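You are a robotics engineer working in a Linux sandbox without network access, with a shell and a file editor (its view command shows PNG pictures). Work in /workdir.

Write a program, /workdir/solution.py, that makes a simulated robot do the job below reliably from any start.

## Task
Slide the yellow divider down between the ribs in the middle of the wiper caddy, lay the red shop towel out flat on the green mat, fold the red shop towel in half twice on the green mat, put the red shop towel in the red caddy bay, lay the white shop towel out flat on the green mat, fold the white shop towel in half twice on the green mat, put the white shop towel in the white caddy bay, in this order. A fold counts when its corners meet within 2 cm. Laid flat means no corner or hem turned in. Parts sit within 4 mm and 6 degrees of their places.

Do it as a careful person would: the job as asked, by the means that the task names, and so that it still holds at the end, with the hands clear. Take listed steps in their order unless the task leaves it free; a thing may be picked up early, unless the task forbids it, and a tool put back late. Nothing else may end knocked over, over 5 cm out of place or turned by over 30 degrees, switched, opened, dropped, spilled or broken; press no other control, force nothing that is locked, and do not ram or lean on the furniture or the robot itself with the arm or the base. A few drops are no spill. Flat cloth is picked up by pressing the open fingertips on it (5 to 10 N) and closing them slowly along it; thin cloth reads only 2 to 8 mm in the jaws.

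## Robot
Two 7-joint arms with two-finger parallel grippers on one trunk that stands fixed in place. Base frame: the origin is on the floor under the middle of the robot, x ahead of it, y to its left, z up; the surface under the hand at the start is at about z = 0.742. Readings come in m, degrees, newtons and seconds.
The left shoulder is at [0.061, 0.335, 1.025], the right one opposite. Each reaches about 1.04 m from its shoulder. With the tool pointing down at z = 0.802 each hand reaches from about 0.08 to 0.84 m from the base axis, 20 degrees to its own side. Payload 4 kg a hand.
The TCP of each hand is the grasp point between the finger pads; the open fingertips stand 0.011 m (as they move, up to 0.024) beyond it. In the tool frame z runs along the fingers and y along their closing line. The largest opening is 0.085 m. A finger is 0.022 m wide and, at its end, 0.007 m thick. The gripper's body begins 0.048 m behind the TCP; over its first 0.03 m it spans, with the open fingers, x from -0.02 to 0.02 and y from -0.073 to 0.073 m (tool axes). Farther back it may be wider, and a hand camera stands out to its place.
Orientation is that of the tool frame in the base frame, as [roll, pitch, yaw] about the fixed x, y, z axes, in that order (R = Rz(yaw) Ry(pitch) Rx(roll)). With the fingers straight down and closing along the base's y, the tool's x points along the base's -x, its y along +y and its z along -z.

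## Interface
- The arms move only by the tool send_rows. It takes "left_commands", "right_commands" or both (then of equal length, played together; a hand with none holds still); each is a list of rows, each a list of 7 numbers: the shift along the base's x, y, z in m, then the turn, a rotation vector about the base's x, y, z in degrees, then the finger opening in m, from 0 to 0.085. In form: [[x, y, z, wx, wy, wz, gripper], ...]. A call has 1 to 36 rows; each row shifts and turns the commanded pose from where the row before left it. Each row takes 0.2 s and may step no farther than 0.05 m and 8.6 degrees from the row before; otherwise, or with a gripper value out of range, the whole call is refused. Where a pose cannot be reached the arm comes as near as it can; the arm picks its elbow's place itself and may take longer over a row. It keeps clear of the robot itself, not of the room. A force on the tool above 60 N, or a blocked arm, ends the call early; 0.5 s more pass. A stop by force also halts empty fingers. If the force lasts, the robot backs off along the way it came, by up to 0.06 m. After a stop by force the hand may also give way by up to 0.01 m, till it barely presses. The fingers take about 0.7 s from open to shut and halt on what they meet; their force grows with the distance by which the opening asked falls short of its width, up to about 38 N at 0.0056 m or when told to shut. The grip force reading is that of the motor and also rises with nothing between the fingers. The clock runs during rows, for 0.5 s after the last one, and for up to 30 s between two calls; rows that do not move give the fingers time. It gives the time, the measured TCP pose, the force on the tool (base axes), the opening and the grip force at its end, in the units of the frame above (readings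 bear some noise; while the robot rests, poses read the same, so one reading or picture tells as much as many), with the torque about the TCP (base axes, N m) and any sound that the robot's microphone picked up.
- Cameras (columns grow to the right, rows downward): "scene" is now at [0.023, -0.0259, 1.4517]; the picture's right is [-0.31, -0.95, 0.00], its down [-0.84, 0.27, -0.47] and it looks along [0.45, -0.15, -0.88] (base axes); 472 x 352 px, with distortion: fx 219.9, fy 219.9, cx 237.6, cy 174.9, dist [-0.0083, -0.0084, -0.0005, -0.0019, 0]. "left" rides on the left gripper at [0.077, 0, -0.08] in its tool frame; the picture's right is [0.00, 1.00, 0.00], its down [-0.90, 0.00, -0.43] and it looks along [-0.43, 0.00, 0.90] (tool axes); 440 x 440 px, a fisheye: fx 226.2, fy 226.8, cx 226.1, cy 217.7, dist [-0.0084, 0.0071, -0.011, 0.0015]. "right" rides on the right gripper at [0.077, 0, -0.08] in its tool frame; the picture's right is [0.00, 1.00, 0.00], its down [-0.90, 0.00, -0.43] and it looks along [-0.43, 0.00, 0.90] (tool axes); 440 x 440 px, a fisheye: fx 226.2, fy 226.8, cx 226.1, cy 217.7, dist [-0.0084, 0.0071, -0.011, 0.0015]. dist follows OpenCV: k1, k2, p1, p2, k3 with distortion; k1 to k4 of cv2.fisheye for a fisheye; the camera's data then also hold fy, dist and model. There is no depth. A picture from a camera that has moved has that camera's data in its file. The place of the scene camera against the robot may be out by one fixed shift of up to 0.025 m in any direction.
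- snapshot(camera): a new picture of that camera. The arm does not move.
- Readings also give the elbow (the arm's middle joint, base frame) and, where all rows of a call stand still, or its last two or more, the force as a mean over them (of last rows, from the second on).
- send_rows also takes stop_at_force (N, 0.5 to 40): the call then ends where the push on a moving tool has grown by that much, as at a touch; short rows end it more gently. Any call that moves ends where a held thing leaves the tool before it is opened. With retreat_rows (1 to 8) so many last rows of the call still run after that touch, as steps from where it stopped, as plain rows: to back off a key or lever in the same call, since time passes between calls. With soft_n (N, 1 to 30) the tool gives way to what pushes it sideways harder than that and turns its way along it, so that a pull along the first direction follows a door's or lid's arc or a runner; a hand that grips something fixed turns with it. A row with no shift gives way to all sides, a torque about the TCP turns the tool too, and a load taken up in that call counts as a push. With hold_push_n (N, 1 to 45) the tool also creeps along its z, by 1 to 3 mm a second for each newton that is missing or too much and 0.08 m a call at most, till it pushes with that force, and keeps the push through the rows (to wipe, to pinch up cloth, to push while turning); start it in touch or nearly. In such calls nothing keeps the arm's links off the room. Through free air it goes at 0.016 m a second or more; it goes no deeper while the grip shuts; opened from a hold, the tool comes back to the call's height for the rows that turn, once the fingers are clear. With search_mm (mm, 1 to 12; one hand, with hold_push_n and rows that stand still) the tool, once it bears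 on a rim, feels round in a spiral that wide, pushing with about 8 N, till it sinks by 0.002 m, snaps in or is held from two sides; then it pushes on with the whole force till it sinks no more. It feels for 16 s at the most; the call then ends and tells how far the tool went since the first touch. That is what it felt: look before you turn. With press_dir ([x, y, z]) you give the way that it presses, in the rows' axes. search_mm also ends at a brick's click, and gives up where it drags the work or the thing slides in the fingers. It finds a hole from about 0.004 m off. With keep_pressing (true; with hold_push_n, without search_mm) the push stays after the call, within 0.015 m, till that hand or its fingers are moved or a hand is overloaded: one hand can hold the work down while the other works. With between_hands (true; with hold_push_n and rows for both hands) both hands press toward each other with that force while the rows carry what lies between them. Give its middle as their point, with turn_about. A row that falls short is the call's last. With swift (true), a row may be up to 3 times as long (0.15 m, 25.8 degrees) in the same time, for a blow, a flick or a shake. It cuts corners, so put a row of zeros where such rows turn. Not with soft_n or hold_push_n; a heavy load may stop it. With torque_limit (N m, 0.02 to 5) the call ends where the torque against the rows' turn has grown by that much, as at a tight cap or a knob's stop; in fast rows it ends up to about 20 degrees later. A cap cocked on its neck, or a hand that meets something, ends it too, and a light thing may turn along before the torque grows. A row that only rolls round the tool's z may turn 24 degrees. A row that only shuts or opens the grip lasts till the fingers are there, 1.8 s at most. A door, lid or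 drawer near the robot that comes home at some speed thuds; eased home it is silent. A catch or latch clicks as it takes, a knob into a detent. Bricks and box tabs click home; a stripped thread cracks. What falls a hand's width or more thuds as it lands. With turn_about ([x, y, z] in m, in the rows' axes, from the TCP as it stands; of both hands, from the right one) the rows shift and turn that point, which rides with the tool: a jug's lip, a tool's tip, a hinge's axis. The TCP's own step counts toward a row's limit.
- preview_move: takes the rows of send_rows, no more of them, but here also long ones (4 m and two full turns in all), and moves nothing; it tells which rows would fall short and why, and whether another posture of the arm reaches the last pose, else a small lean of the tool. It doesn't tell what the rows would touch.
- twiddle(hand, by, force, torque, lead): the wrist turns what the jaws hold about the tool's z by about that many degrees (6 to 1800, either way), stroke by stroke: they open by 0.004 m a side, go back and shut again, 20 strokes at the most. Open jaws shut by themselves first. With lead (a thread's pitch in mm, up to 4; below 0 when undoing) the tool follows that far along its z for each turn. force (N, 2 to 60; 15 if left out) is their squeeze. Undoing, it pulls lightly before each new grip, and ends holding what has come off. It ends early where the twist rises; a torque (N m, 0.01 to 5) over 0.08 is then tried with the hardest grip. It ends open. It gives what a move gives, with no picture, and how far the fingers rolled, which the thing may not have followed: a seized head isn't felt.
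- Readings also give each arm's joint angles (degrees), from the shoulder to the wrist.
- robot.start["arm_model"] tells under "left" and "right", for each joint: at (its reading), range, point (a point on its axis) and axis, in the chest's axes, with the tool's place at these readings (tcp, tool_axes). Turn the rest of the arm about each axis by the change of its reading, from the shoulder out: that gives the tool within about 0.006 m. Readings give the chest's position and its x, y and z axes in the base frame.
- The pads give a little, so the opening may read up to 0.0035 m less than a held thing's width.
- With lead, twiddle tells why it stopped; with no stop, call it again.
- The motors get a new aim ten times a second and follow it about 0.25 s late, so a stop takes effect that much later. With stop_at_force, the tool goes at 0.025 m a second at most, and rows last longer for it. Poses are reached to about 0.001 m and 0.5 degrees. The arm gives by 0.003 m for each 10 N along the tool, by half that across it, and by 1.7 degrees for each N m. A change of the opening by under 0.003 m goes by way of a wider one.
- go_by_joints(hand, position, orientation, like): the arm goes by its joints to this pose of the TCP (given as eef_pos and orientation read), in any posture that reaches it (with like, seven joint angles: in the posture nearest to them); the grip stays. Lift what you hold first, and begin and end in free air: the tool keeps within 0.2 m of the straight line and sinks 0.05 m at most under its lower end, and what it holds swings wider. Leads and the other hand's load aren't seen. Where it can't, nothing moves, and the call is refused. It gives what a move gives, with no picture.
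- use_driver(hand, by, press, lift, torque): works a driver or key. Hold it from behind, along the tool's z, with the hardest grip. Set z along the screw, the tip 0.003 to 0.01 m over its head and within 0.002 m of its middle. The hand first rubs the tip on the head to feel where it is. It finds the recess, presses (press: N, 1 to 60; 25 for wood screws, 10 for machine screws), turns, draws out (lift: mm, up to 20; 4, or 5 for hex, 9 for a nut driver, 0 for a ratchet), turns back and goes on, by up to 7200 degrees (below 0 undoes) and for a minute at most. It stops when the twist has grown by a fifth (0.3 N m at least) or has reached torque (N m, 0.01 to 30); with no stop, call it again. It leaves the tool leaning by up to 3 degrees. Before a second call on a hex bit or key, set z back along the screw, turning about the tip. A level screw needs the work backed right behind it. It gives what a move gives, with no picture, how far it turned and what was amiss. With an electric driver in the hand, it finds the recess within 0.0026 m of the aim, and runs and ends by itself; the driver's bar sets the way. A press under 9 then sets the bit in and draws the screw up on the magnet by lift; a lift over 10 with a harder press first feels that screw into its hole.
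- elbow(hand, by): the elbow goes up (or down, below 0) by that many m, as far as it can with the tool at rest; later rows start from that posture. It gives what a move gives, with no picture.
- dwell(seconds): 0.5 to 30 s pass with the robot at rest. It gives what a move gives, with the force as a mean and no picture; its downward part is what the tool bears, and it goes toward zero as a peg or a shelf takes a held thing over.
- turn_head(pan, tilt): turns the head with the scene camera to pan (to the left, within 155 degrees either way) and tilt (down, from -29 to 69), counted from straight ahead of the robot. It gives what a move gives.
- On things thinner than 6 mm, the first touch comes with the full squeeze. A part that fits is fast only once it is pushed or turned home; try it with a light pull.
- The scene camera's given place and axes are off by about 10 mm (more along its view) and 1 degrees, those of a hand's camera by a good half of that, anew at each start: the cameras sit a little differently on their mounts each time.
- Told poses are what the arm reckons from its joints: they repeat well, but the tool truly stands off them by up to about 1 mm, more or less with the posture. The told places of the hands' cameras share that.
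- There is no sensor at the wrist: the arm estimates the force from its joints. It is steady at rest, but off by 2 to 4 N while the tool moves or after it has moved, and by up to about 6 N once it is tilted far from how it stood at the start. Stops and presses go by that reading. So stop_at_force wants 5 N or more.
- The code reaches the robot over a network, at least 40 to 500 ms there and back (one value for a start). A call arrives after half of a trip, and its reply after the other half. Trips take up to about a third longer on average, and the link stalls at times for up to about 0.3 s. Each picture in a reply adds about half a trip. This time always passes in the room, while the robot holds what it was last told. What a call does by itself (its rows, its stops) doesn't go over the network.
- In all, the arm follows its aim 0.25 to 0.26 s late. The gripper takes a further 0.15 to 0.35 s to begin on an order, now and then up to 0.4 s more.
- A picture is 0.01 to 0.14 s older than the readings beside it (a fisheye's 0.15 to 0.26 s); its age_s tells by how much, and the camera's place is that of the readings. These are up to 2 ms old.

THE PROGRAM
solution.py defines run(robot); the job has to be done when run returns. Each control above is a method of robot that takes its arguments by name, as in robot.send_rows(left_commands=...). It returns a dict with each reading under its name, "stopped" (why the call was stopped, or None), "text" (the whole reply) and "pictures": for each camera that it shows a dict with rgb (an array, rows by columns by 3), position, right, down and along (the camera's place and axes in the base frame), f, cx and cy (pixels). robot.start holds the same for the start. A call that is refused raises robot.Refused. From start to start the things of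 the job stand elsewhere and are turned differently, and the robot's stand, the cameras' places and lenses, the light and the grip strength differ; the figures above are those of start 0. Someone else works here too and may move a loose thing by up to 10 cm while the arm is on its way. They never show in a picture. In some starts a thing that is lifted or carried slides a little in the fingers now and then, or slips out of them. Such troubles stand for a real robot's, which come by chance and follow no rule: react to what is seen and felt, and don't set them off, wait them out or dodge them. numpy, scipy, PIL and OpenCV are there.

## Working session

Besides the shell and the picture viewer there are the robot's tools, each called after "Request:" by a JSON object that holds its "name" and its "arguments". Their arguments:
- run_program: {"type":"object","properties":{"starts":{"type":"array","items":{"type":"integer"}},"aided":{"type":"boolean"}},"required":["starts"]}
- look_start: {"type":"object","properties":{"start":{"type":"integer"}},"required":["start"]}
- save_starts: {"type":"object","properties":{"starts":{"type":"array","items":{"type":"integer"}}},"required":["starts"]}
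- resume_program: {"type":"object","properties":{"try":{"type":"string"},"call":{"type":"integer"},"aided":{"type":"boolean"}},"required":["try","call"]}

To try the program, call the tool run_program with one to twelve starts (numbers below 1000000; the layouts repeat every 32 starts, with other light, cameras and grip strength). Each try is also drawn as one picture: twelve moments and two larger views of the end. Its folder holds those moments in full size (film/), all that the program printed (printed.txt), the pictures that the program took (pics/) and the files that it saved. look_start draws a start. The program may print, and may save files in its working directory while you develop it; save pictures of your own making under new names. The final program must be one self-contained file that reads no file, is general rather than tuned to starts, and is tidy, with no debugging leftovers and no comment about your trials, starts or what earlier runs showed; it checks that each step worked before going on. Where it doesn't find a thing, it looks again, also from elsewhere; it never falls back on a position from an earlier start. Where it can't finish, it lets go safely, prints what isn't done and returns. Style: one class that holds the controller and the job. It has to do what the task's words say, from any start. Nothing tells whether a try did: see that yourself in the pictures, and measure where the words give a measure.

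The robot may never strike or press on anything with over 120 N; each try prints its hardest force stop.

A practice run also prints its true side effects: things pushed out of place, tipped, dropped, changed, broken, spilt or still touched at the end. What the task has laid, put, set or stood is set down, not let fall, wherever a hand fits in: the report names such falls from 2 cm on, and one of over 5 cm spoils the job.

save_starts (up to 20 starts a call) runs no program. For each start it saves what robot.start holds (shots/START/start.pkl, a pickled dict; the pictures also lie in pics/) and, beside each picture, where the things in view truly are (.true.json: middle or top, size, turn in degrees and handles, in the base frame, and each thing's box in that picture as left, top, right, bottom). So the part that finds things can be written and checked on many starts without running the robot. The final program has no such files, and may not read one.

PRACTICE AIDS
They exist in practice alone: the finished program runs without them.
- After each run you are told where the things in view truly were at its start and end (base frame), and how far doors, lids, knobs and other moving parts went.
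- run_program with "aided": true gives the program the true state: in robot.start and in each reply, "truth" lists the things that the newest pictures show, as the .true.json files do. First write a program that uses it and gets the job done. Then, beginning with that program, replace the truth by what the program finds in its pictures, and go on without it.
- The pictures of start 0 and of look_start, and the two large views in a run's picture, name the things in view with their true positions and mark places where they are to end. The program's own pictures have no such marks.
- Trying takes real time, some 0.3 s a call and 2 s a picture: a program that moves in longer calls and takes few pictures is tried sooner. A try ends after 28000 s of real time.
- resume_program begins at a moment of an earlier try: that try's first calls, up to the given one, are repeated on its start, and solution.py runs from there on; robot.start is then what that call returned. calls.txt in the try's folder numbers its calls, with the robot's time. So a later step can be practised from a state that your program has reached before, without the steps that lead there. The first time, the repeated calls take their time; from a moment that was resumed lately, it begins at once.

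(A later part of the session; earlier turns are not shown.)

```bash
cd /workdir; wc -l src/*.py dev/devbase.py dev/e14.py; cat src/00_head.py src/10_motion.py
```

```text
   74 src/00_head.py
  172 src/10_motion.py
  153 src/20_camera.py
   90 src/30_mat.py
  100 src/40_divider.py
  158 src/41_divider.py
   86 src/50_towel.py
  260 src/60_spread.py
   67 src/70_fold.py
   84 dev/devbase.py
   57 dev/e14.py
 1301 total
"""Fits the divider into the wiper caddy, then spreads, folds and stows both shop towels."""
import itertools

import cv2
import numpy as np
from scipy.ndimage import gaussian_filter1d
from scipy.optimize import least_squares
from scipy.spatial.transform import Rotation

HANDS = ("left", "right")
SIDE = {"left": 1.0, "right": -1.0}
OTHER = {"left": "right", "right": "left"}

# The robot (m). A pose is [x, y, z, yaw, lean x, lean y, opening]: the yaw turns the hand that
# points straight down, and the lean (degrees) tips its wrist toward +x or +y.
SHOULDER = np.array([0.06, 0.33, 1.025])
WRIST_TO_TCP = 0.31
WRIST_RANGE = (0.275, 0.718)
POINTING_DOWN = Rotation.from_euler("xyz", [180, 0, 180], degrees=True)
PARKED_JOINTS = [-30.0, 21.0, 0.0, 87.0, 0.0, 72.0, 120.0]
OPEN = 0.085
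FINGERTIP = 0.024
FINGER_WIDTH = 0.022

# The things (m).
MAT_Z = 0.742
TABLE_Z = MAT_Z - 0.002
TRAVEL_Z = MAT_Z + 0.13
MAT_SIZE = np.array([0.365, 0.4])
TOWEL_SIDE = 0.298
TOUCH_Z = MAT_Z + FINGERTIP + 0.003
PINCH_GAP = 0.045
TAIL = 0.014
LANDING = (30.0, 0.004)
FOLD_PUSH = 12.0
STACK_PUSH = 28.0
STACK_GAP = 0.06
OUTER = True
STOW = (0.05, 0.008, 15.0)
DIVIDER_SIZE = np.array([0.194, 0.006, 0.06])
DIVIDER_CORNERS = np.array(list(itertools.product((-0.5, 0.5), repeat=3))) * DIVIDER_SIZE
# How freely a fit shifts (m) and turns (degrees) the divider on its length, thickness and height.
STANDING = np.array([0.03, 0.03, 0.0003, 0.2, 0.2, 10.0])
LYING = np.array([0.03, 0.001, 0.03, 0.3, 10.0, 0.3])
HELD = np.array([0.02, 0.003, 0.0001, 0.1, 0.05, 1.0])
SEATED = np.array([0.003, 0.0005, 0.02, 0.1, 3.0, 0.1])
CADDY_FLOOR_Z = TABLE_Z + 0.004
CADDY_RIM_Z = TABLE_Z + 0.045
SEATED_Z = CADDY_FLOOR_Z + DIVIDER_SIZE[2] / 2
CADDY_SIZE = np.array([0.4, 0.204])
BAY_OFFSET = 0.1
LABEL_SIZE = np.array([0.165, 0.17])

# Colours as log(R/G) and log(B/G), counted from the table top's.
TABLE_TINT = np.array([0.2, -0.28])
TINTS = (("table", (0.0, 0.0)), ("green", (-0.57, 0.04)), ("red", (0.5, 0.22)),
         ("white", (-0.18, 0.26)), ("yellow", (0.03, -0.8)), ("yellow", (-0.17, -0.27)))


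class TowelJob:
    """Moves the two arms, reads their cameras and does the job step by step.

    A step that goes wrong raises RuntimeError; the caller makes the hands safe and tries again.
    """

    def __init__(self, robot):
        self.robot = robot
        self.now = robot.start
        self.aim = {hand: self.measured(hand, 0.0, OPEN) for hand in HANDS}
        self.mount_error = {hand: np.zeros(6) for hand in HANDS}
        self.survey = []
        self.mat = None
        self.caddy = None

    # ------------------------------------------------------------------ poses

    @staticmethod
    def rotation(pose):
        lean = Rotation.from_rotvec([-pose[5], pose[4], 0.0], degrees=True)
        return lean * Rotation.from_euler("z", pose[3], degrees=True) * POINTING_DOWN

    @staticmethod
    def unit(degrees):
        return np.array([np.cos(np.radians(degrees)), np.sin(np.radians(degrees))])

    @staticmethod
    def bearing(vector):
        return float(np.degrees(np.arctan2(vector[1], vector[0])))

    @staticmethod
    def nearest_turn(angle, to, period=360.0):
        return angle + period * np.round((to - angle) / period)

    @staticmethod
    def altered(pose, by=(0.0, 0.0, 0.0), z=None, gap=None):
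        pose = np.array(pose, float)
        pose[:len(by)] += by
        if z is not None:
            pose[2] = z
        if gap is not None:
            pose[6] = gap
        return pose

    def pose_of(self, at, rotation, near_yaw, gap):
        up = -rotation.apply([0.0, 0.0, 1.0])
        lean = np.degrees(np.arccos(np.clip(up[2], -1, 1))) * up[:2] / (np.hypot(*up[:2]) + 1e-12)
        pose = np.r_[at, 0.0, lean, gap]
        yaw = (self.rotation(pose).inv() * rotation).as_rotvec(degrees=True)[2]
        pose[3] = self.nearest_turn(-yaw, near_yaw)
        return pose

    def measured(self, hand, near_yaw=None, gap=None):
        rotation = Rotation.from_euler("xyz", self.now[hand + "_orientation"], degrees=True)
        if near_yaw is None:
            near_yaw, gap = self.aim[hand][3], self.aim[hand][6]
        return self.pose_of(self.now[hand + "_eef_pos"], rotation, near_yaw, gap)

    def shortfall(self, hand, pose):
        """The shift that brings the wrist of this pose into the range that the arm serves."""
        arm = pose[:3] - self.rotation(pose).apply([0.0, 0.0, WRIST_TO_TCP]) - SHOULDER * [1.0, SIDE[hand], 1.0]
        length = np.linalg.norm(arm)
        return arm * (np.clip(length, *WRIST_RANGE) / length - 1.0)

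    def overreach(self, hand, pose):
        return np.linalg.norm(self.shortfall(hand, pose))

    def within_reach(self, hand, pose):
        shift = self.shortfall(hand, pose)
        return self.altered(pose, by=shift * max(1.0 - 0.006 / (np.linalg.norm(shift) + 1e-9), 0.0))

    def reach(self, hand, at, yaw, gap, lean=(0.0, 0.0), pivot=FINGERTIP):
        """An upright hand at `at`, leaned as far as it takes about a point `pivot` below its TCP."""
        inward = SHOULDER[:2] * [1.0, SIDE[hand]] - np.asarray(at[:2])
        inward /= np.linalg.norm(inward)
        poses = []
        for more in sorted(range(-20, 46), key=abs):
            pose = np.r_[at, yaw, lean + more * inward, gap]
            pose[:3] -= self.rotation(pose).apply([0.0, 0.0, pivot]) + [0.0, 0.0, pivot]
            if not self.overreach(hand, pose):
                return pose
            poses.append(pose)
        return min(poses, key=lambda pose: self.overreach(hand, pose))

    def gap(self, hand):
        return self.now[hand + "_finger_gap"]

    def force(self, hand):
        return np.array(self.now[hand + "_wrist_force"])

    # ------------------------------------------------------------------ moving

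    def plan(self, legs):
        """Cuts legs into rows of poses. A leg holds a pose for each hand that moves, and may hold
        `step` (m a row), `rows` (the least number) and `ramp` (the opening changes gradually)."""
        hands = [hand for hand in HANDS if any(hand in leg for leg in legs)]
        tracks = {hand: [self.aim[hand]] for hand in hands}
        for leg in legs:
            ends = {hand: (tracks[hand][-1], leg.get(hand, tracks[hand][-1])) for hand in hands}
            count = leg.get("rows", 1)
            for start, end in ends.values():
                turn = abs(end[3] - start[3]) + np.linalg.norm(end[4:6] - start[4:6])
                count = max(count, np.linalg.norm(end[:3] - start[:3]) / leg.get("step", 0.042),
                            turn / 8.2)
            count = int(np.ceil(count))
            for hand, (start, end) in ends.items():
                for pose in np.linspace(start, end, count + 1)[1:]:
                    pose = self.within_reach(hand, pose) if hand in leg else pose
                    tracks[hand].append(pose if leg.get("ramp") else self.altered(pose, gap=end[6]))
        return tracks

    def rows_of(self, track):
        return [[*map(float, end[:3] - start[:3]),
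                 *map(float, (self.rotation(end) * self.rotation(start).inv()).as_rotvec(degrees=True)),
                 float(np.clip(end[6], 0.0, OPEN))] for start, end in zip(track, track[1:])]

    def attempt(self, *legs, **options):
        """Plays the legs, and tells whether they were played to their end."""
        tracks = self.plan(legs)
        for first in range(0, len(next(iter(tracks.values()))) - 1, 36):
            parts = {hand: track[first:first + 37] for hand, track in tracks.items()}
            rows = {hand + "_commands": self.rows_of(part) for hand, part in parts.items()}
            self.now = self.robot.send_rows(**rows, **options)
            cut = bool(self.now["stopped"]) or "out of reach" in self.now["text"]
            for hand, part in parts.items():
                self.follow(hand, part, cut, "hold_push_n" in options)
            if cut:
                return False
        return True

    def follow(self, hand, track, cut, pushed):
        """Keeps the aim in step with the robot's own commanded pose."""
        if cut:
            here = np.array(self.now[hand + "_eef_pos"])
            rotation = Rotation.from_euler("xyz", self.now[hand + "_orientation"], degrees=True)
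            reached = min(track, key=lambda pose: np.linalg.norm(pose[:3] - here)
                          + 0.1 * (self.rotation(pose) * rotation.inv()).magnitude())
            self.aim[hand] = self.measured(hand, reached[3], reached[6])
            return
        self.aim[hand] = track[-1].copy()
        actual = self.measured(hand)
        if pushed:
            self.aim[hand][2] = actual[2] - 0.0003 * self.force(hand)[2]
        elif np.linalg.norm(self.force(hand)) < 3.5:
            if np.linalg.norm(actual[:3] - self.aim[hand][:3]) > 0.002:
                self.aim[hand][:3] = actual[:3]
            if np.linalg.norm(actual[3:6] - self.aim[hand][3:6]) > 0.8:
                self.aim[hand][3:6] = actual[3:6]

    def move(self, *legs, **options):
        if not self.attempt(*legs, **options):
            raise RuntimeError(self.now["stopped"] or "a pose was out of reach")

    def parking(self, hand):
        """A pose out of the other arm's way."""
        return self.reach(hand, [0.45, 0.55 * SIDE[hand], MAT_Z + 0.27], 90.0 * SIDE[hand], OPEN)

    def unwind(self, hand):
        """Parks the hand by way of its joints, which brings the arm into its roomiest posture."""
        pose = self.parking(hand)
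        orientation = self.rotation(pose).as_euler("xyz", degrees=True)
        try:
            self.now = self.robot.go_by_joints(hand=hand, position=pose[:3].tolist(),
                                               orientation=orientation.tolist(), like=PARKED_JOINTS)
        except self.robot.Refused:
            return
        self.aim[hand] = self.measured(hand, pose[3], self.aim[hand][6])

    def fly(self, settle=0, **goals):
        """Takes empty hands to their goals, rising clear of the things on the table first."""
        for last in (False, True):
            low = [hand for hand in goals if self.aim[hand][2] < TRAVEL_Z - 0.01]
            legs = [{hand: self.altered(self.aim[hand], z=TRAVEL_Z) for hand in low}] if low else []
            legs.append({hand: self.altered(goal, z=max(goal[2], TRAVEL_Z)) for hand, goal in goals.items()})
            if any(goal[2] < TRAVEL_Z for goal in goals.values()):
                legs.append({**goals, "step": 0.03})
            if settle:
                legs.append({**goals, "rows": settle})
            if self.attempt(*legs):
                return
            if last or self.now["stopped"]:
                raise RuntimeError(self.now["stopped"] or "a pose was out of reach")
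            self.attempt({hand: self.altered(self.aim[hand], z=max(self.aim[hand][2], TRAVEL_Z + 0.08))
                          for hand in goals})
            for hand in goals:
                self.unwind(hand)
```

```bash
cd /workdir; cat src/20_camera.py src/30_mat.py
```

```text
    # ------------------------------------------------------------------ cameras

    def shoot(self, camera):
        return self.view_of(camera, self.robot.snapshot(camera=camera)["pictures"][camera])

    def view_of(self, camera, picture):
        """A picture with its camera's place, the pixels that show the room, and their tints."""
        view = dict(picture, camera=camera,
                    axes=np.array([picture["right"], picture["down"], picture["along"]], float))
        rgb = cv2.GaussianBlur(np.asarray(picture["rgb"], np.float32), (0, 0), 0.7)
        rows, columns = np.indices(rgb.shape[:2])
        free = np.ones(rgb.shape[:2], bool)
        if camera != "scene":
            aside, gap = np.abs(columns - picture["cx"]), self.gap(camera)
            free = (rows < 243) | ((aside < max(1300 * gap - 50, 600 * gap - 8)) & (rows < 345))
            free |= (aside > 48 + 950 * gap) & (rows < 285)
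            free &= np.hypot(columns - picture["cx"], rows - picture["cy"]) < 240
        free[:2], free[-2:], free[:, :2], free[:, -2:] = False, False, False, False
        view["image"], view["free"] = rgb, free
        view["table"] = self.table_colour(view)
        return view

    @staticmethod
    def tint(rgb):
        logs = np.log(np.maximum(rgb, 0.0) + 3.0)
        return logs[..., [0, 2]] - logs[..., [1]]

    def table_colour(self, view):
        """The table top's colour in this picture, the reference for all other colours."""
        rgb = view["image"][view["free"] & (view["image"][..., 1] > 50)]
        tints, centre = self.tint(rgb), TABLE_TINT
        for radius in (0.2, 0.12, 0.08):
            near = np.linalg.norm(tints - centre, axis=1) < radius
            if near.sum() < 200:
                return 130.0 * np.exp([centre[0], 0.0, centre[1]])
            centre = np.median(tints[near], axis=0)
        return np.median(rgb[near], axis=0)

    def placed(self, view, error=None):
        """The camera's place and axes, with the error of its mount taken out."""
        if error is None:
            error = self.mount_error.get(view["camera"], np.zeros(6))
        return (view["position"] + error[:3] @ view["axes"],
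                Rotation.from_rotvec(error[3:]).as_matrix() @ view["axes"])

    def project(self, view, points):
        position, axes = self.placed(view)
        x, y, z = np.moveaxis((np.asarray(points, float) - position) @ axes.T, -1, 0)
        k = view["dist"]
        if view["model"] == "fisheye":
            radius = np.hypot(x, y) + 1e-12
            angle = np.arctan2(radius, z)
            scale = angle * np.polyval([k[3], k[2], k[1], k[0], 1.0], angle ** 2) / radius
        else:
            z = np.maximum(z, 1e-6)
            scale = np.polyval([k[1], k[0], 1.0], np.minimum((x * x + y * y) / z ** 2, 2.5)) / z
        return np.stack([view["cx"] + view["f"] * x * scale, view["cy"] + view["fy"] * y * scale], -1)

    def rays(self, view, pixels, error=None):
        """The place of a hand's camera and the directions in which it sees these pixels."""
        position, axes = self.placed(view, error)
        offset = (np.asarray(pixels, float) - [view["cx"], view["cy"]]) / [view["f"], view["fy"]]
        radius = np.linalg.norm(offset, axis=-1, keepdims=True) + 1e-12
        angle, k = radius, view["dist"]
        for _ in range(5):
            angle = radius / np.polyval([k[3], k[2], k[1], k[0], 1.0], angle ** 2)
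        return position, np.concatenate([offset / radius * np.sin(angle), np.cos(angle)], -1) @ axes

    def on_level(self, view, pixels, z, error=None):
        position, directions = self.rays(view, pixels, error)
        return position[:2] + directions[..., :2] * (z - position[2]) / directions[..., 2:]

    @staticmethod
    def read(view, pixels):
        """Colours (over the table's) at a 2D array of pixels, and where they show the room."""
        u, v = np.moveaxis(pixels.astype(np.float32), -1, 0)
        rgb = cv2.remap(view["image"], u, v, cv2.INTER_LINEAR)
        seen = cv2.remap(view["free"].astype(np.uint8), u, v, cv2.INTER_NEAREST) > 0
        return rgb * (130.0 / view["table"]), seen

    def sample(self, view, points):
        return self.read(view, self.project(view, points))

    def top_view(self, view, centre, half, z, cell):
        """The picture as a map of the level z: its colours, what is seen, and the cells' places."""
        steps = np.arange(-half, half, cell)
        places = np.stack(np.meshgrid(centre[0] + steps, centre[1] + steps, indexing="ij"), -1)
        rgb, seen = self.sample(view, np.dstack([places, np.full(places.shape[:2], z)]))
        return rgb, seen, places

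    def mask_of(self, rgb, colour):
        tints = self.tint(rgb)
        nearest = np.argmin([np.linalg.norm(tints - tint, axis=-1) for _, tint in TINTS], axis=0)
        return np.array([name == colour for name, _ in TINTS])[nearest] & (rgb.max(axis=-1) > 40)

    @staticmethod
    def patches(mask, least=1):
        """The connected parts of a mask with their holes filled, the largest first."""
        contours, _ = cv2.findContours(mask.astype(np.uint8), cv2.RETR_EXTERNAL, cv2.CHAIN_APPROX_NONE)
        contours = sorted((c for c in contours if cv2.contourArea(c) >= least),
                          key=cv2.contourArea, reverse=True)
        return [cv2.drawContours(np.zeros(mask.shape, np.uint8), [c], -1, 1, -1) > 0 for c in contours]

    def box_of(self, points, near_turn=0.0):
        """Middle, size and turn of the least rectangle round the points, turned about as given."""
        _, _, turn = cv2.minAreaRect(np.asarray(points, np.float32) * 1000)
        turn = self.nearest_turn(turn, near_turn, 90.0)
        axes = np.array([self.unit(turn), self.unit(turn + 90)])
        low, high = (points @ axes.T).min(axis=0), (points @ axes.T).max(axis=0)
        return (low + high) / 2 @ axes, high - low, turn

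    def sharpen(self, view, pixels, across):
        """Moves pixels along `across` onto the edge there. Gives those that lie on a clear edge,
        and the colours beyond it."""
        across = across / (np.linalg.norm(across, axis=1, keepdims=True) + 1e-12)
        offsets = np.linspace(-4.0, 4.0, 33)
        rgb, seen = self.read(view, pixels[:, None] + offsets[:, None] * across[:, None])
        near, far = rgb[:, :4].mean(axis=1), rgb[:, -4:].mean(axis=1)
        contrast = np.linalg.norm(far - near, axis=1)
        clear = seen.all(axis=1) & (contrast > 25)
        share = np.einsum("ijk,ik->ij", rgb - near[:, None], far - near)[clear] / contrast[clear, None] ** 2
        crossing = [np.interp(0.5, np.maximum.accumulate(row), offsets) for row in share]
        return pixels[clear] + np.reshape(crossing, (-1, 1)) * across[clear], far[clear]

    def border(self, view, mask, every=1):
        """The pixels on the outer border of a mask of the picture, and the colours beyond them."""
        contours, _ = cv2.findContours(mask.astype(np.uint8), cv2.RETR_EXTERNAL, cv2.CHAIN_APPROX_NONE)
        pixels = [contour[::every, 0] for contour in contours if len(contour) > 12]
        if not pixels:
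            return np.zeros((0, 2)), np.zeros((0, 3))
        u, v = np.vstack(pixels).T
        down, right = np.gradient(cv2.GaussianBlur(mask.astype(np.float32), (0, 0), 2.0))
        return self.sharpen(view, np.stack([u, v], -1).astype(float), -np.stack([right[v, u], down[v, u]], -1))

    def coloured(self, view, colour):
        """The mask of the picture's pixels that have this colour."""
        return self.mask_of(view["image"] * (130.0 / view["table"]), colour) & view["free"]

    def outside_box(self, points, box, size):
        """How far level points lie outside a rectangle (x, y, turn); below 0 inside it."""
        axes = np.array([self.unit(box[2]), self.unit(box[2] + 90)])
        return (np.abs((points - box[:2]) @ axes.T) - np.asarray(size) / 2).max(axis=-1)

    def looking_at(self, hand, target, height, yaw=None):
        """The pose whose camera stands `height` above the mat's level, over the target."""
        yaw = 90.0 * SIDE[hand] if yaw is None else yaw
        at = np.asarray(target[:2]) + (0.077 - 0.03 * height) * self.unit(yaw)
        return self.reach(hand, [*at, MAT_Z + height - 0.08], yaw, OPEN, pivot=height - 0.08)

    def look(self, hand, pose):
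        self.fly(settle=2, **{hand: pose, OTHER[hand]: self.parking(OTHER[hand])})
        return self.shoot(hand)

    # ------------------------------------------------------------------ the mat

    def mat_in(self, view):
        """Middle and turn of the green patch that best matches the mat, or None."""
        cell = 0.005
        rgb, seen, places = self.top_view(view, (0.6, 0.0), 0.7, MAT_Z, cell)
        table = self.mask_of(rgb, "table") & seen
        for patch in self.patches(self.mask_of(rgb, "green") & seen, 0.4 * MAT_SIZE.prod() / cell ** 2):
            middle, size, turn = self.box_of(places[patch])
            rim = (cv2.dilate(patch.astype(np.uint8), np.ones((7, 7))) > 0) & ~patch & seen
            if np.abs(size - MAT_SIZE).max() < 0.05 and table[rim].mean() > 0.4:
                return np.r_[middle, turn]
        return None

    def find_mat(self):
        for camera in ("scene", "right", "left"):
            self.mat = self.mat_in(self.view_of(camera, self.robot.start["pictures"][camera]))
            if self.mat is not None:
                return
        for hand, y in itertools.product(("right", "left"), (0.1, -0.05, 0.3)):
            self.fly(**{hand: self.looking_at(hand, (0.52, y * SIDE[hand]), 0.42),
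                        OTHER[hand]: self.parking(OTHER[hand])})
            for camera in (hand, "scene"):
                self.mat = self.mat_in(self.shoot(camera))
                if self.mat is not None:
                    return
        raise RuntimeError("the green mat was not found")

    def on_mat(self, ahead, left):
        return self.mat[:2] + ahead * self.unit(self.mat[2]) + left * self.unit(self.mat[2] + 90)

    def search(self, finder, name, views=()):
        """What `finder` finds in these views or, failing that, in new ones from all round the mat."""
        for view in views:
            found = finder(view)
            if found is not None:
                return found
        for hand, ahead, aside, yaw in (("right", 0.05, 0.0, 0), ("right", 0.05, 0.3, 90),
                                        ("left", 0.05, 0.3, 90), ("right", 0.2, 0.1, 90),
                                        ("left", 0.2, 0.1, 90), ("left", -0.05, 0.0, 0)):
            pose = self.looking_at(hand, self.on_mat(ahead, aside * SIDE[hand]), 0.38, yaw * SIDE[hand])
            found = finder(self.look(hand, pose))
            if found is not None:
                return found
        raise RuntimeError(f"the {name} was not found")

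    def look_down_on(self, place, height, finder, name):
        """Looks from above at a thing thought to be there, and follows it if it is elsewhere."""
        for _ in range(3):
            hand = "right" if place[1] < self.mat[1] + 0.15 else "left"
            view = self.look(hand, self.looking_at(hand, place, height))
            found = self.search(finder, name, [view])
            seen_at = np.atleast_2d(found[0] if isinstance(found, tuple) else found)[:, :2].mean(axis=0)
            if np.linalg.norm(seen_at - place[:2]) < 0.17 * height:
                break
            place = seen_at
        return view, found

    def calibrate(self, hand):
        """Finds how the hand's camera sits on its mount, from several views of the mat's edges."""
        views = []
        for yaw, height, ahead, aside in ((0, 0.33, -0.03, 0.03), (170, 0.3, -0.02, 0.05),
                                          (130, 0.22, -0.1, 0.12), (90, 0.33, 0.0, 0.03)):
            pose = self.looking_at(hand, self.on_mat(ahead, aside * SIDE[hand]), height, yaw * SIDE[hand])
            views.append(self.look(hand, pose))
            if len(views) == 1 and self.mat_in(views[0]) is not None:
                self.mat = self.mat_in(views[0])
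        self.fit_mount(hand, views)
        self.survey += views

    def fit_mount(self, hand, views):
        edges = []
        for view in views:
            pixels, beyond = self.border(view, self.coloured(view, "green"), every=6)
            edges.append(pixels[self.mask_of(beyond, "table")])

        def off_edge(guess):
            points = [self.on_level(view, pixels, MAT_Z, guess[:6]) for view, pixels in zip(views, edges)]
            return self.outside_box(np.vstack(points), guess[6:9], guess[9:])

        guess = np.r_[self.mount_error[hand], self.mat, MAT_SIZE]
        for span in (0.04, 0.004):
            near = np.abs(off_edge(guess)) < span
            if near.sum() < 150:
                raise RuntimeError("too little of the mat's edge was seen")
            fit = least_squares(lambda x: 1000 * np.r_[off_edge(x)[near], 0.05 * x[:3], 0.03 * x[3:6],
                                                       3.0 * (x[9:] - MAT_SIZE)],
                                guess, loss="soft_l1", f_scale=0.4, x_scale="jac")
            guess = fit.x
        self.mount_error[hand], self.mat = guess[:6], guess[6:9]
```

```bash
cd /workdir; cat src/50_towel.py
```

```text
    # ------------------------------------------------------------------ seeing the towels

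    def towel_in(self, view, colour):
        """The outline of the towel that lies on the table or the mat, or None."""
        cell = 0.002
        rgb, seen, places = self.top_view(view, self.on_mat(0.1, 0.15), 0.55, MAT_Z + 0.002, cell)
        bare = (self.mask_of(rgb, "table") | self.mask_of(rgb, "green")) & seen
        room = np.zeros(seen.shape, np.uint8)
        for patch in self.patches(cv2.erode(bare.astype(np.uint8), np.ones((3, 3))))[:1]:
            cv2.fillConvexPoly(room, cv2.convexHull(cv2.findNonZero(patch.astype(np.uint8))), 1)
        room = seen & (room > 0)
        if self.caddy is not None:
            away = self.unit(self.nearest_turn(self.caddy[2] + 90, self.bearing(self.caddy[:2] - self.mat[:2]), 180))
            room &= self.outside_box(places - 0.15 * away, self.caddy, CADDY_SIZE + 0.3) > 0.006
        cloth = (self.mask_of(rgb, colour) & room).astype(np.uint8)
        cloth = cv2.morphologyEx(cloth, cv2.MORPH_CLOSE, np.ones((3, 3)))
        cloth = cv2.morphologyEx(cloth, cv2.MORPH_OPEN, np.ones((2, 2)), anchor=(0, 0))
        for patch in self.patches(cloth, 0.008 / cell ** 2):
            rim = (cv2.dilate(patch.astype(np.uint8), np.ones((9, 9))) > 0) & ~patch
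            if bare[rim].mean() > 0.5 and cloth[patch].mean() > 0.75 and patch.sum() * cell ** 2 < 0.11:
                return self.outline_of(view, patch, places)
        return None

    def outline_of(self, view, patch, places):
        """The border of a patch of the top view, each point moved onto the edge in the picture."""
        contour = cv2.findContours(patch.astype(np.uint8), cv2.RETR_EXTERNAL, cv2.CHAIN_APPROX_NONE)[0][0]
        points = places[contour[:, 0, 1], contour[:, 0, 0]]
        along = np.roll(points, -3, axis=0) - np.roll(points, 3, axis=0)
        across = along[:, ::-1] * [1.0, -1.0] / (np.linalg.norm(along, axis=1, keepdims=True) + 1e-9)
        offsets = np.linspace(-0.007, 0.007, 29)
        probes = points[:, None] + offsets[:, None] * across[:, None]
        rgb, _ = self.sample(view, np.dstack([probes, np.full(probes.shape[:2], MAT_Z + 0.002)]))
        near, far = rgb[:, :3].mean(axis=1), rgb[:, -3:].mean(axis=1)
        share = np.einsum("ijk,ik->ij", rgb - near[:, None], far - near) / (np.sum((far - near) ** 2, axis=1) + 1e-6)[:, None]
        shifts = [np.interp(0.5, np.maximum.accumulate(row), offsets) for row in share]
        return gaussian_filter1d(points + np.clip(shifts, -0.004, 0.004)[:, None] * across, 0.7, axis=0, mode="wrap")

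    def locate_towel(self, colour, place=None):
        """The towel's outline, seen from above."""
        def finder(view):
            return self.towel_in(view, colour)

        if place is None:
            place = self.search(finder, colour + " towel", self.survey[::-1]).mean(axis=0)
        return self.look_down_on(place, 0.38, finder, colour + " towel")[1]

    @staticmethod
    def area_of(outline):
        return cv2.contourArea(np.float32(outline * 1000)) * 1e-6

    @staticmethod
    def depth_in(outline, point):
        """How far a point lies inside an outline."""
        return cv2.pointPolygonTest(np.float32(outline * 1000), (1000 * float(point[0]), 1000 * float(point[1])), True) / 1000

    def corners_of(self, outline):
        """The largest quadrilateral in the outline's hull: far left, near left, near right, far right."""
        hull = outline[cv2.convexHull(np.float32(outline * 1000), returnPoints=False)[:, 0]]
        spans = hull[None] - hull[:, None]
        areas = spans[:, :, None, 0] * spans[:, None, :, 1] - spans[:, :, None, 1] * spans[:, None, :, 0]
        first, third = np.unravel_index(np.argmax(np.ptp(areas, axis=2)), areas.shape[:2])
        corners = hull[[first, np.argmin(areas[first, third]), third, np.argmax(areas[first, third])]]
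        return max((np.roll(corners, -k, axis=0) for k in range(4)),
                   key=lambda c: (c[0] + c[1] - c[2] - c[3])[1] + (c[0] + c[3] - c[1] - c[2])[0])

    @staticmethod
    def sides_of(corners):
        return np.linalg.norm(corners - np.roll(corners, -1, axis=0), axis=1)

    def overhang(self, outline):
        """How far an outline stands out over the mat's edge."""
        return self.outside_box(outline, self.mat, MAT_SIZE).max()

    def tip_angles(self, outline):
        """The angle of the outline at each of its four corners; one that is turned in is blunt."""
        ahead, behind = np.roll(outline, 7, axis=0) - outline, np.roll(outline, -7, axis=0) - outline
        cosines = np.sum(ahead * behind, axis=1) / np.linalg.norm(ahead, axis=1) / np.linalg.norm(behind, axis=1)
        return np.degrees(np.arccos([cosines[np.linalg.norm(outline - corner, axis=1) < 0.008].max()
                                     for corner in self.corners_of(outline)]))

    def unevenness(self, outline):
        """How far the outline is from the whole square on the mat; up to 1 the towel lies flat."""
        return max((TOWEL_SIDE - self.sides_of(self.corners_of(outline)).min()) / 0.015,
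                   (TOWEL_SIDE - np.sqrt(self.area_of(outline))) / 0.0095,
                   (self.tip_angles(outline).max() - 90) / 28, 1.2 + self.overhang(outline) / 0.01)
```

```bash
cd /workdir; cat src/60_spread.py
```

```text
    # ------------------------------------------------------------------ pinching cloth

    def bite(self, outline, corner, outward, inward, tail):
        """Where the jaws' middle goes at a corner, with up to `tail` of cloth beyond the outer
        finger. The jaws close along `outward`, and `inward` leads from the corner along that hem."""
        offsets = np.arange(0.05, -0.15, -0.002)
        for aside in np.arange(0.009, 0.06, 0.003):
            on = np.array([self.depth_in(outline, corner + aside * inward + k * outward) > 0 for k in offsets])
            hem = int(np.argmax(on))
            spare = 0.002 * np.argmin(np.r_[on[hem:], False]) - PINCH_GAP - 0.006
            if spare >= 0.005:
                return corner + (aside + 0.004) * inward + (offsets[hem] - min(tail, spare) - PINCH_GAP / 2) * outward
        return corner + 0.025 * (inward - outward)

    @staticmethod
    def fingertip(gap):
        """How far the fingertips stand beyond the TCP at this opening."""
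        return FINGERTIP - 0.013 * (gap / OPEN) ** 2.5

    def tip_of(self, pose):
        return pose[:3] + self.rotation(pose).apply([0.0, 0.0, self.fingertip(pose[6])])

    def touching(self, hand, at, yaws, gap=PINCH_GAP, liked=0.0, tilt=(0.0, 0.0)):
        """The pose that sets both fingertips down at `at`. To reach it the hand may lean, but only
        about the jaws' closing line, since both fingers have to bear on the cloth."""
        poses = []
        for lean, yaw in itertools.product(sorted(range(-24, 46, 3), key=lambda lean: abs(lean - liked)), yaws):
            pose = np.r_[at, MAT_Z + 0.003, yaw, lean * self.unit(yaw) + tilt, gap]
            pose[:3] -= self.rotation(pose).apply([0.0, 0.0, self.fingertip(gap)])
            edge = np.clip(lean / 10, -1, 1) * FINGER_WIDTH / 2 * np.cos(np.radians(lean))
            pose[:3] += np.r_[-0.6 * edge * self.unit(yaw), FINGER_WIDTH / 2 * abs(np.sin(np.radians(lean)))]
            poses.append(pose)
        return min(poses, key=lambda pose: max(self.overreach(hand, pose), 0.003))

    def still_there(self, hand, colour, outline):
        """Whether the hand's camera sees the towel where its outline was."""
        rgb, seen, places = self.top_view(self.shoot(hand), self.aim[hand], 0.09, MAT_Z + 0.006, 0.004)
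        depth = np.apply_along_axis(lambda point: self.depth_in(outline, point), 2, places)
        bare = (self.mask_of(rgb, "table") | self.mask_of(rgb, "green"))[seen & (depth > 0.008)]
        cloth = self.mask_of(rgb, colour)[seen & (depth < -0.015) & (depth > -0.03)]
        return bare.sum() <= 0.1 * bare.size and cloth.sum() <= 0.35 * cloth.size

    def pinch(self, colour, outline, grasps, push=8.0, drift=(0.0, 0.0)):
        """Presses the open fingertips of one or both hands on the cloth and draws them together."""
        goals = {hand: self.altered(grasps[hand], by=[0.0, 0.0, 0.06]) if hand in grasps else self.parking(hand)
                 for hand in HANDS}
        self.fly(settle=1, **goals)
        if not self.still_there(next(iter(grasps)), colour, outline):
            raise RuntimeError(f"the {colour} towel was not where it had been seen")
        self.move({**{hand: self.altered(pose, by=[0.0, 0.0, 0.012]) for hand, pose in grasps.items()}, "step": 0.02},
                  {**grasps, "step": 0.006})
        self.squeeze(grasps, push, drift)
        if min(map(self.gap, grasps)) < 0.001:
            raise RuntimeError(f"a pinch on the {colour} towel caught nothing")

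    def squeeze(self, grasps, push, drift):
        """Shuts the jaws slowly while they press on the cloth, then eases off and grips firmly."""
        narrow = {hand: self.altered(pose, gap=0.004) for hand, pose in grasps.items()}
        for hand, pose in narrow.items():
            pose[:3] += self.tip_of(grasps[hand]) - self.tip_of(pose) + np.r_[drift, -0.001]
        shut = {hand: self.altered(pose, gap=0.0) for hand, pose in narrow.items()}
        steps = int((max(pose[6] for pose in grasps.values()) - 0.004) / 0.0035)
        self.attempt({**grasps, "rows": 5}, {**narrow, "rows": steps, "ramp": True}, {**narrow, "rows": 2},
                     {**shut, "rows": 2}, hold_push_n=push)
        eased = {hand: self.altered(self.aim[hand], z=self.measured(hand)[2], gap=0.0) for hand in grasps}
        for _ in range(2):
            weak = [hand for hand in grasps if self.now[hand + "_grasp_force"] < 13]
            if weak:
                self.attempt({hand: self.altered(eased[hand], gap=self.gap(hand) + 0.0032) for hand in weak},
                             {**{hand: eased[hand] for hand in weak}, "rows": 3})
        for hand in grasps:
            self.aim[hand][6] = 0.0

    def raised(self, hands, height, gap=None):
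        return {hand: self.altered(self.aim[hand], by=[0.0, 0.0, height], gap=gap) for hand in hands}

    def carry(self, *legs):
        """Moves with cloth in the jaws, and checks that it is still there."""
        hands = [hand for hand in HANDS if any(hand in leg for leg in legs)]
        if not self.attempt(*legs) or min(map(self.gap, hands)) < 0.0008:
            raise RuntimeError(self.now["stopped"] or "the cloth could not be carried there")

    def let_go(self, *legs, **options):
        """Plays legs in which the jaws give up the cloth, also past a stop for that very reason."""
        for leg in legs:
            if not self.attempt(leg, **options) and "left the tool" in (self.now["stopped"] or ""):
                self.attempt(leg, **options)

    # ------------------------------------------------------------------ spreading with one hand

    def towel_place(self):
        """Where on the mat a flat towel is best in reach of both hands."""
        return self.on_mat(np.clip((0.533 - self.mat[0]) / 3, -0.015, 0.015), np.clip(-self.mat[1] / 5, 0.0, 0.028))

    def tip_grasp(self, hand, outline, tip, outward, inward):
        outward = self.unit(self.bearing(outward))
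        across = self.unit(self.nearest_turn(self.bearing(outward) + 90, self.bearing(inward), 180))
        yaws = [self.nearest_turn(self.bearing(outward) + 90, turn * SIDE[hand], 180) for turn in (80, 160)]
        return self.touching(hand, self.bite(outline, tip, outward, across, 0.006), yaws)

    def drag(self, colour, outline):
        """Draws the towel onto the mat by its leading corner, which pulls the hems there straight."""
        middle = outline.mean(axis=0)
        hand = "left" if middle[1] > self.mat[1] - 0.03 else "right"
        lead = -SIDE[hand] * self.unit(self.mat[2] + 90)
        way = 1 if (middle - self.mat[:2]) @ self.unit(self.mat[2]) < 0.08 else -1
        ahead = way * self.unit(self.mat[2])
        corner = max(self.corners_of(outline), key=lambda point: point @ (ahead + lead))
        outward = self.unit(self.bearing(corner - middle)) + 0.7 * lead
        self.pinch(colour, outline, {hand: self.tip_grasp(hand, outline, corner, outward, -ahead)})
        self.carry({**self.raised([hand], 0.05), "step": 0.025})
        end = self.towel_place() + (0.09 - 0.015 * way) * ahead + 0.115 * lead
        entry = end - 0.235 * lead + np.clip((self.aim[hand][:2] - end) @ ahead, -0.2, 0.0) * ahead
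        self.trail(hand, entry, 0.09, end)

    def shake_out(self, colour, outline, shunned):
        """Lifts the bunched towel by a tip till it hangs free, and trails it over the mat."""
        middle, choices = outline.mean(axis=0), []
        for hand, tip in itertools.product(HANDS, self.corners_of(outline)):
            grasp = self.tip_grasp(hand, outline, tip, tip - middle, self.mat[:2] - tip)
            score = np.linalg.norm(tip - middle) + (tip - middle) @ [-0.1, 0.1] + 0.02 * SIDE[hand]
            score -= 20 * self.overreach(hand, grasp) + max(self.overhang(tip[None]), 0.0)
            score -= 0.1 * sum(np.linalg.norm(tip - place) < 0.03 for place in shunned)
            choices.append((score, hand, grasp, tip))
        _, hand, grasp, tip = max(choices, key=lambda choice: choice[0])
        shunned.append(tip)
        self.pinch(colour, outline, {hand: grasp})
        self.carry({**self.raised([hand], 0.15), "step": 0.03})
        self.hang_and_trail(hand)

    def hang_and_trail(self, hand):
        start, end = (0.26, -0.16) if hand == "left" else (-0.18, 0.21)
        left = self.unit(self.mat[2] + 90)
        self.trail(hand, self.towel_place() + start * left, 0.39, self.towel_place() + end * left)

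    def trail(self, hand, entry, height, end):
        """Takes what the hand holds from over `entry` down to `end`, and lets it go there."""
        path = [[*entry, TOUCH_Z + height], [*(0.77 * end + 0.23 * entry), TOUCH_Z + 0.05], [*end, TOUCH_Z + 0.006]]
        self.attempt(*({hand: self.reach(hand, point, self.aim[hand][3], 0.0), "step": 0.035} for point in path))
        if self.aim[hand][2] > TOUCH_Z + 0.03:
            self.attempt({hand: self.reach(hand, path[-1], self.aim[hand][3], 0.0), "step": 0.035})
        self.let_go({**self.raised([hand], 0.0, PINCH_GAP), "rows": 3})

    # ------------------------------------------------------------------ spreading with both hands

    @staticmethod
    def splay(spacing):
        """How far both hands lean apart at this spacing, so that their cameras stay clear."""
        return np.clip((0.235 - spacing) / 0.0034, 0.0, 24.0)

    def pair_places(self, ahead, spacing):
        middle = self.towel_place() + ahead * self.unit(self.mat[2])
        return {hand: middle + SIDE[hand] * spacing / 2 * self.unit(self.mat[2] + 90) for hand in HANDS}

    def pair_at(self, ahead, height, spacing, tilt=0.0):
        """Both hands side by side, `ahead` of the middle of the towel's place and this high over it."""
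        yaws = {hand: self.mat[2] + 90 * SIDE[hand] for hand in HANDS}
        return {hand: self.reach(hand, [*at, TOUCH_Z + height], yaws[hand], 0.0,
                                 self.splay(spacing) * self.unit(yaws[hand]) + tilt * self.unit(self.mat[2]))
                for hand, at in self.pair_places(ahead, spacing).items()}

    def spacing_of(self, poses):
        """The distance between the fingertips of both hands in these poses."""
        return np.linalg.norm((self.tip_of(poses["left"]) - self.tip_of(poses["right"]))[:2])

    def hem_grasps(self, outline, ends, way):
        """The pinches at the left and right ends of a far hem (way 1) or a near one (way -1)."""
        along = self.bearing(ends[0] - ends[1])
        places = [self.bite(outline, end, way * self.unit(along - 90), -SIDE[hand] * self.unit(along), TAIL)
                  for hand, end in zip(HANDS, ends)]
        splay = self.splay(np.linalg.norm(places[0] - places[1]))
        return {hand: self.touching(hand, at, [along - 90 + 90 * SIDE[hand]], liked=splay)
                for hand, at in zip(HANDS, places)}

    def choose_hem(self, outline, liked, shunned):
        """The way, the grasps and the middle of the edge that both hands can best take, or None."""
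        choices = []
        for pair in itertools.combinations(self.corners_of(outline), 2):
            ends = np.array(sorted(pair, key=lambda point: -point[1]))
            along, length = self.bearing(ends[0] - ends[1]), np.linalg.norm(ends[0] - ends[1])
            if abs(along - 90) > 55 or length < 0.19 or self.overhang(ends) > 0.06:
                continue
            beyond = (outline - ends[0]) @ self.unit(along - 90)
            way = 1 if beyond.max() < -beyond.min() else -1
            grasps = self.hem_grasps(outline, ends, way)
            tried = sum(np.linalg.norm(ends.mean(axis=0) - place) < 0.03 for place in shunned)
            if tried < 2 and self.spacing_of(grasps) > 0.16 and max(self.overreach(hand, grasps[hand]) for hand in HANDS) < 0.004:
                cost = abs(along - 90) / 45 + (way != liked) + abs(length - TOWEL_SIDE) / 0.05 + 0.5 * tried
                choices.append((cost + (way * beyond).max() / 0.05, way, grasps, ends.mean(axis=0)))
        return min(choices, key=lambda choice: choice[0])[1:] if choices else None

    def hang_and_lay(self, colour, outline, way, grasps):
        """Lifts the towel by two corners till it hangs free, draws it taut and lays it down."""
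        spacing = self.spacing_of(grasps) - 0.012
        widest = TOWEL_SIDE - 0.023 if self.area_of(outline) > 0.8 * TOWEL_SIDE ** 2 else 0.36
        self.pinch(colour, outline, grasps)
        self.carry({**self.raised(HANDS, 0.03), "step": 0.015},
                   self.pair_at(0.0, 0.2, spacing), self.pair_at(-0.19 * way, 0.29, spacing), {"rows": 2})
        if spacing < widest:
            self.attempt({**self.pair_at(-0.19 * way, 0.29, widest), "step": 0.003}, stop_at_force=7)
        spacing = self.spacing_of(self.aim) - 0.005
        tilt, retreat = LANDING
        self.carry({**self.pair_at(-0.19 * way, 0.26, spacing), "step": 0.02},
                   {**self.pair_at(0.02 * way, 0.055, spacing, -tilt * way), "step": 0.03},
                   {**self.pair_at((0.087 - TAIL + retreat) * way, TAIL + 0.004, spacing, -tilt * way), "step": 0.015},
                   {"rows": 1}, {**self.pair_at((0.087 - TAIL) * way, 0.003, spacing, -tilt * way), "step": 0.008})
        self.stroke_out(way, spacing)

    def stroke_out(self, way, spacing):
        """Presses the pinched hem on the mat and draws its pleat flat between the parting fingers."""
        def pressing(ahead, gap, wider=0.0):
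            return {hand: self.touching(hand, at, [self.mat[2] + 90 * SIDE[hand]], gap, self.splay(spacing))
                    for hand, at in self.pair_places((ahead - TAIL) * way, spacing + wider).items()}

        self.carry(pressing(0.087, 0.0))
        self.attempt({**pressing(0.087, 0.0), "rows": 4}, {**pressing(0.125, 0.04, 0.003), "rows": 7, "ramp": True},
                     {**pressing(0.142, 0.068, 0.005), "rows": 6, "ramp": True}, {"rows": 2}, hold_push_n=7)
        self.let_go({**self.raised(HANDS, 0.03, 0.068), "step": 0.015})

    def give_up_cloth(self):
        """Lays down on the mat whatever cloth the hands hold, and opens them."""
        holding = [hand for hand in HANDS if self.aim[hand][6] == 0.0 and self.gap(hand) > 0.0008]
        raised = [hand for hand in holding if self.aim[hand][2] > TOUCH_Z + 0.05]
        if len(raised) == 1:
            hand, other = raised[0], OTHER[raised[0]]
            self.attempt({other: self.altered(self.aim[other], z=max(self.aim[other][2], TRAVEL_Z), gap=OPEN)})
            self.attempt({other: self.parking(other)})
            self.hang_and_trail(hand)
        elif raised:
            self.attempt({**self.pair_at(0.08, 0.01, self.spacing_of(self.aim)), "step": 0.03})
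        self.let_go({**{hand: self.altered(self.aim[hand], gap=max(self.aim[hand][6], PINCH_GAP))
                        for hand in HANDS}, "rows": 3})

    def spread(self, colour, place=None, way=1):
        """Lays the towel out flat on the mat and gives its outline."""
        shunned, best, idle = [], 0.0, 0
        for turn in range(24):
            outline = self.locate_towel(colour, place)
            if self.unevenness(outline) < 1.0 + 0.05 * max(turn - 8, 0):
                return outline
            openness = self.area_of(outline) / TOWEL_SIDE ** 2
            idle = 0 if openness > min(best + 0.03, 0.75) else idle + 1
            best = max(best, openness)
            hem = self.choose_hem(outline, way, shunned) if idle < 4 else None
            try:
                if hem is not None:
                    shunned.append(hem[2])
                    self.hang_and_lay(colour, outline, *hem[:2])
                elif self.overhang(outline.mean(axis=0)[None]) > 0.0:
                    self.drag(colour, outline)
                else:
                    best = 0.0
                    self.shake_out(colour, outline, shunned)
                place, way, shunned = self.towel_place(), 1 if hem is None else -hem[0], []
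            except RuntimeError as trouble:
                print(f"Spreading the {colour} towel again: {trouble}")
                self.give_up_cloth()
                place = outline.mean(axis=0)
        raise RuntimeError(f"the {colour} towel could not be laid flat")
```

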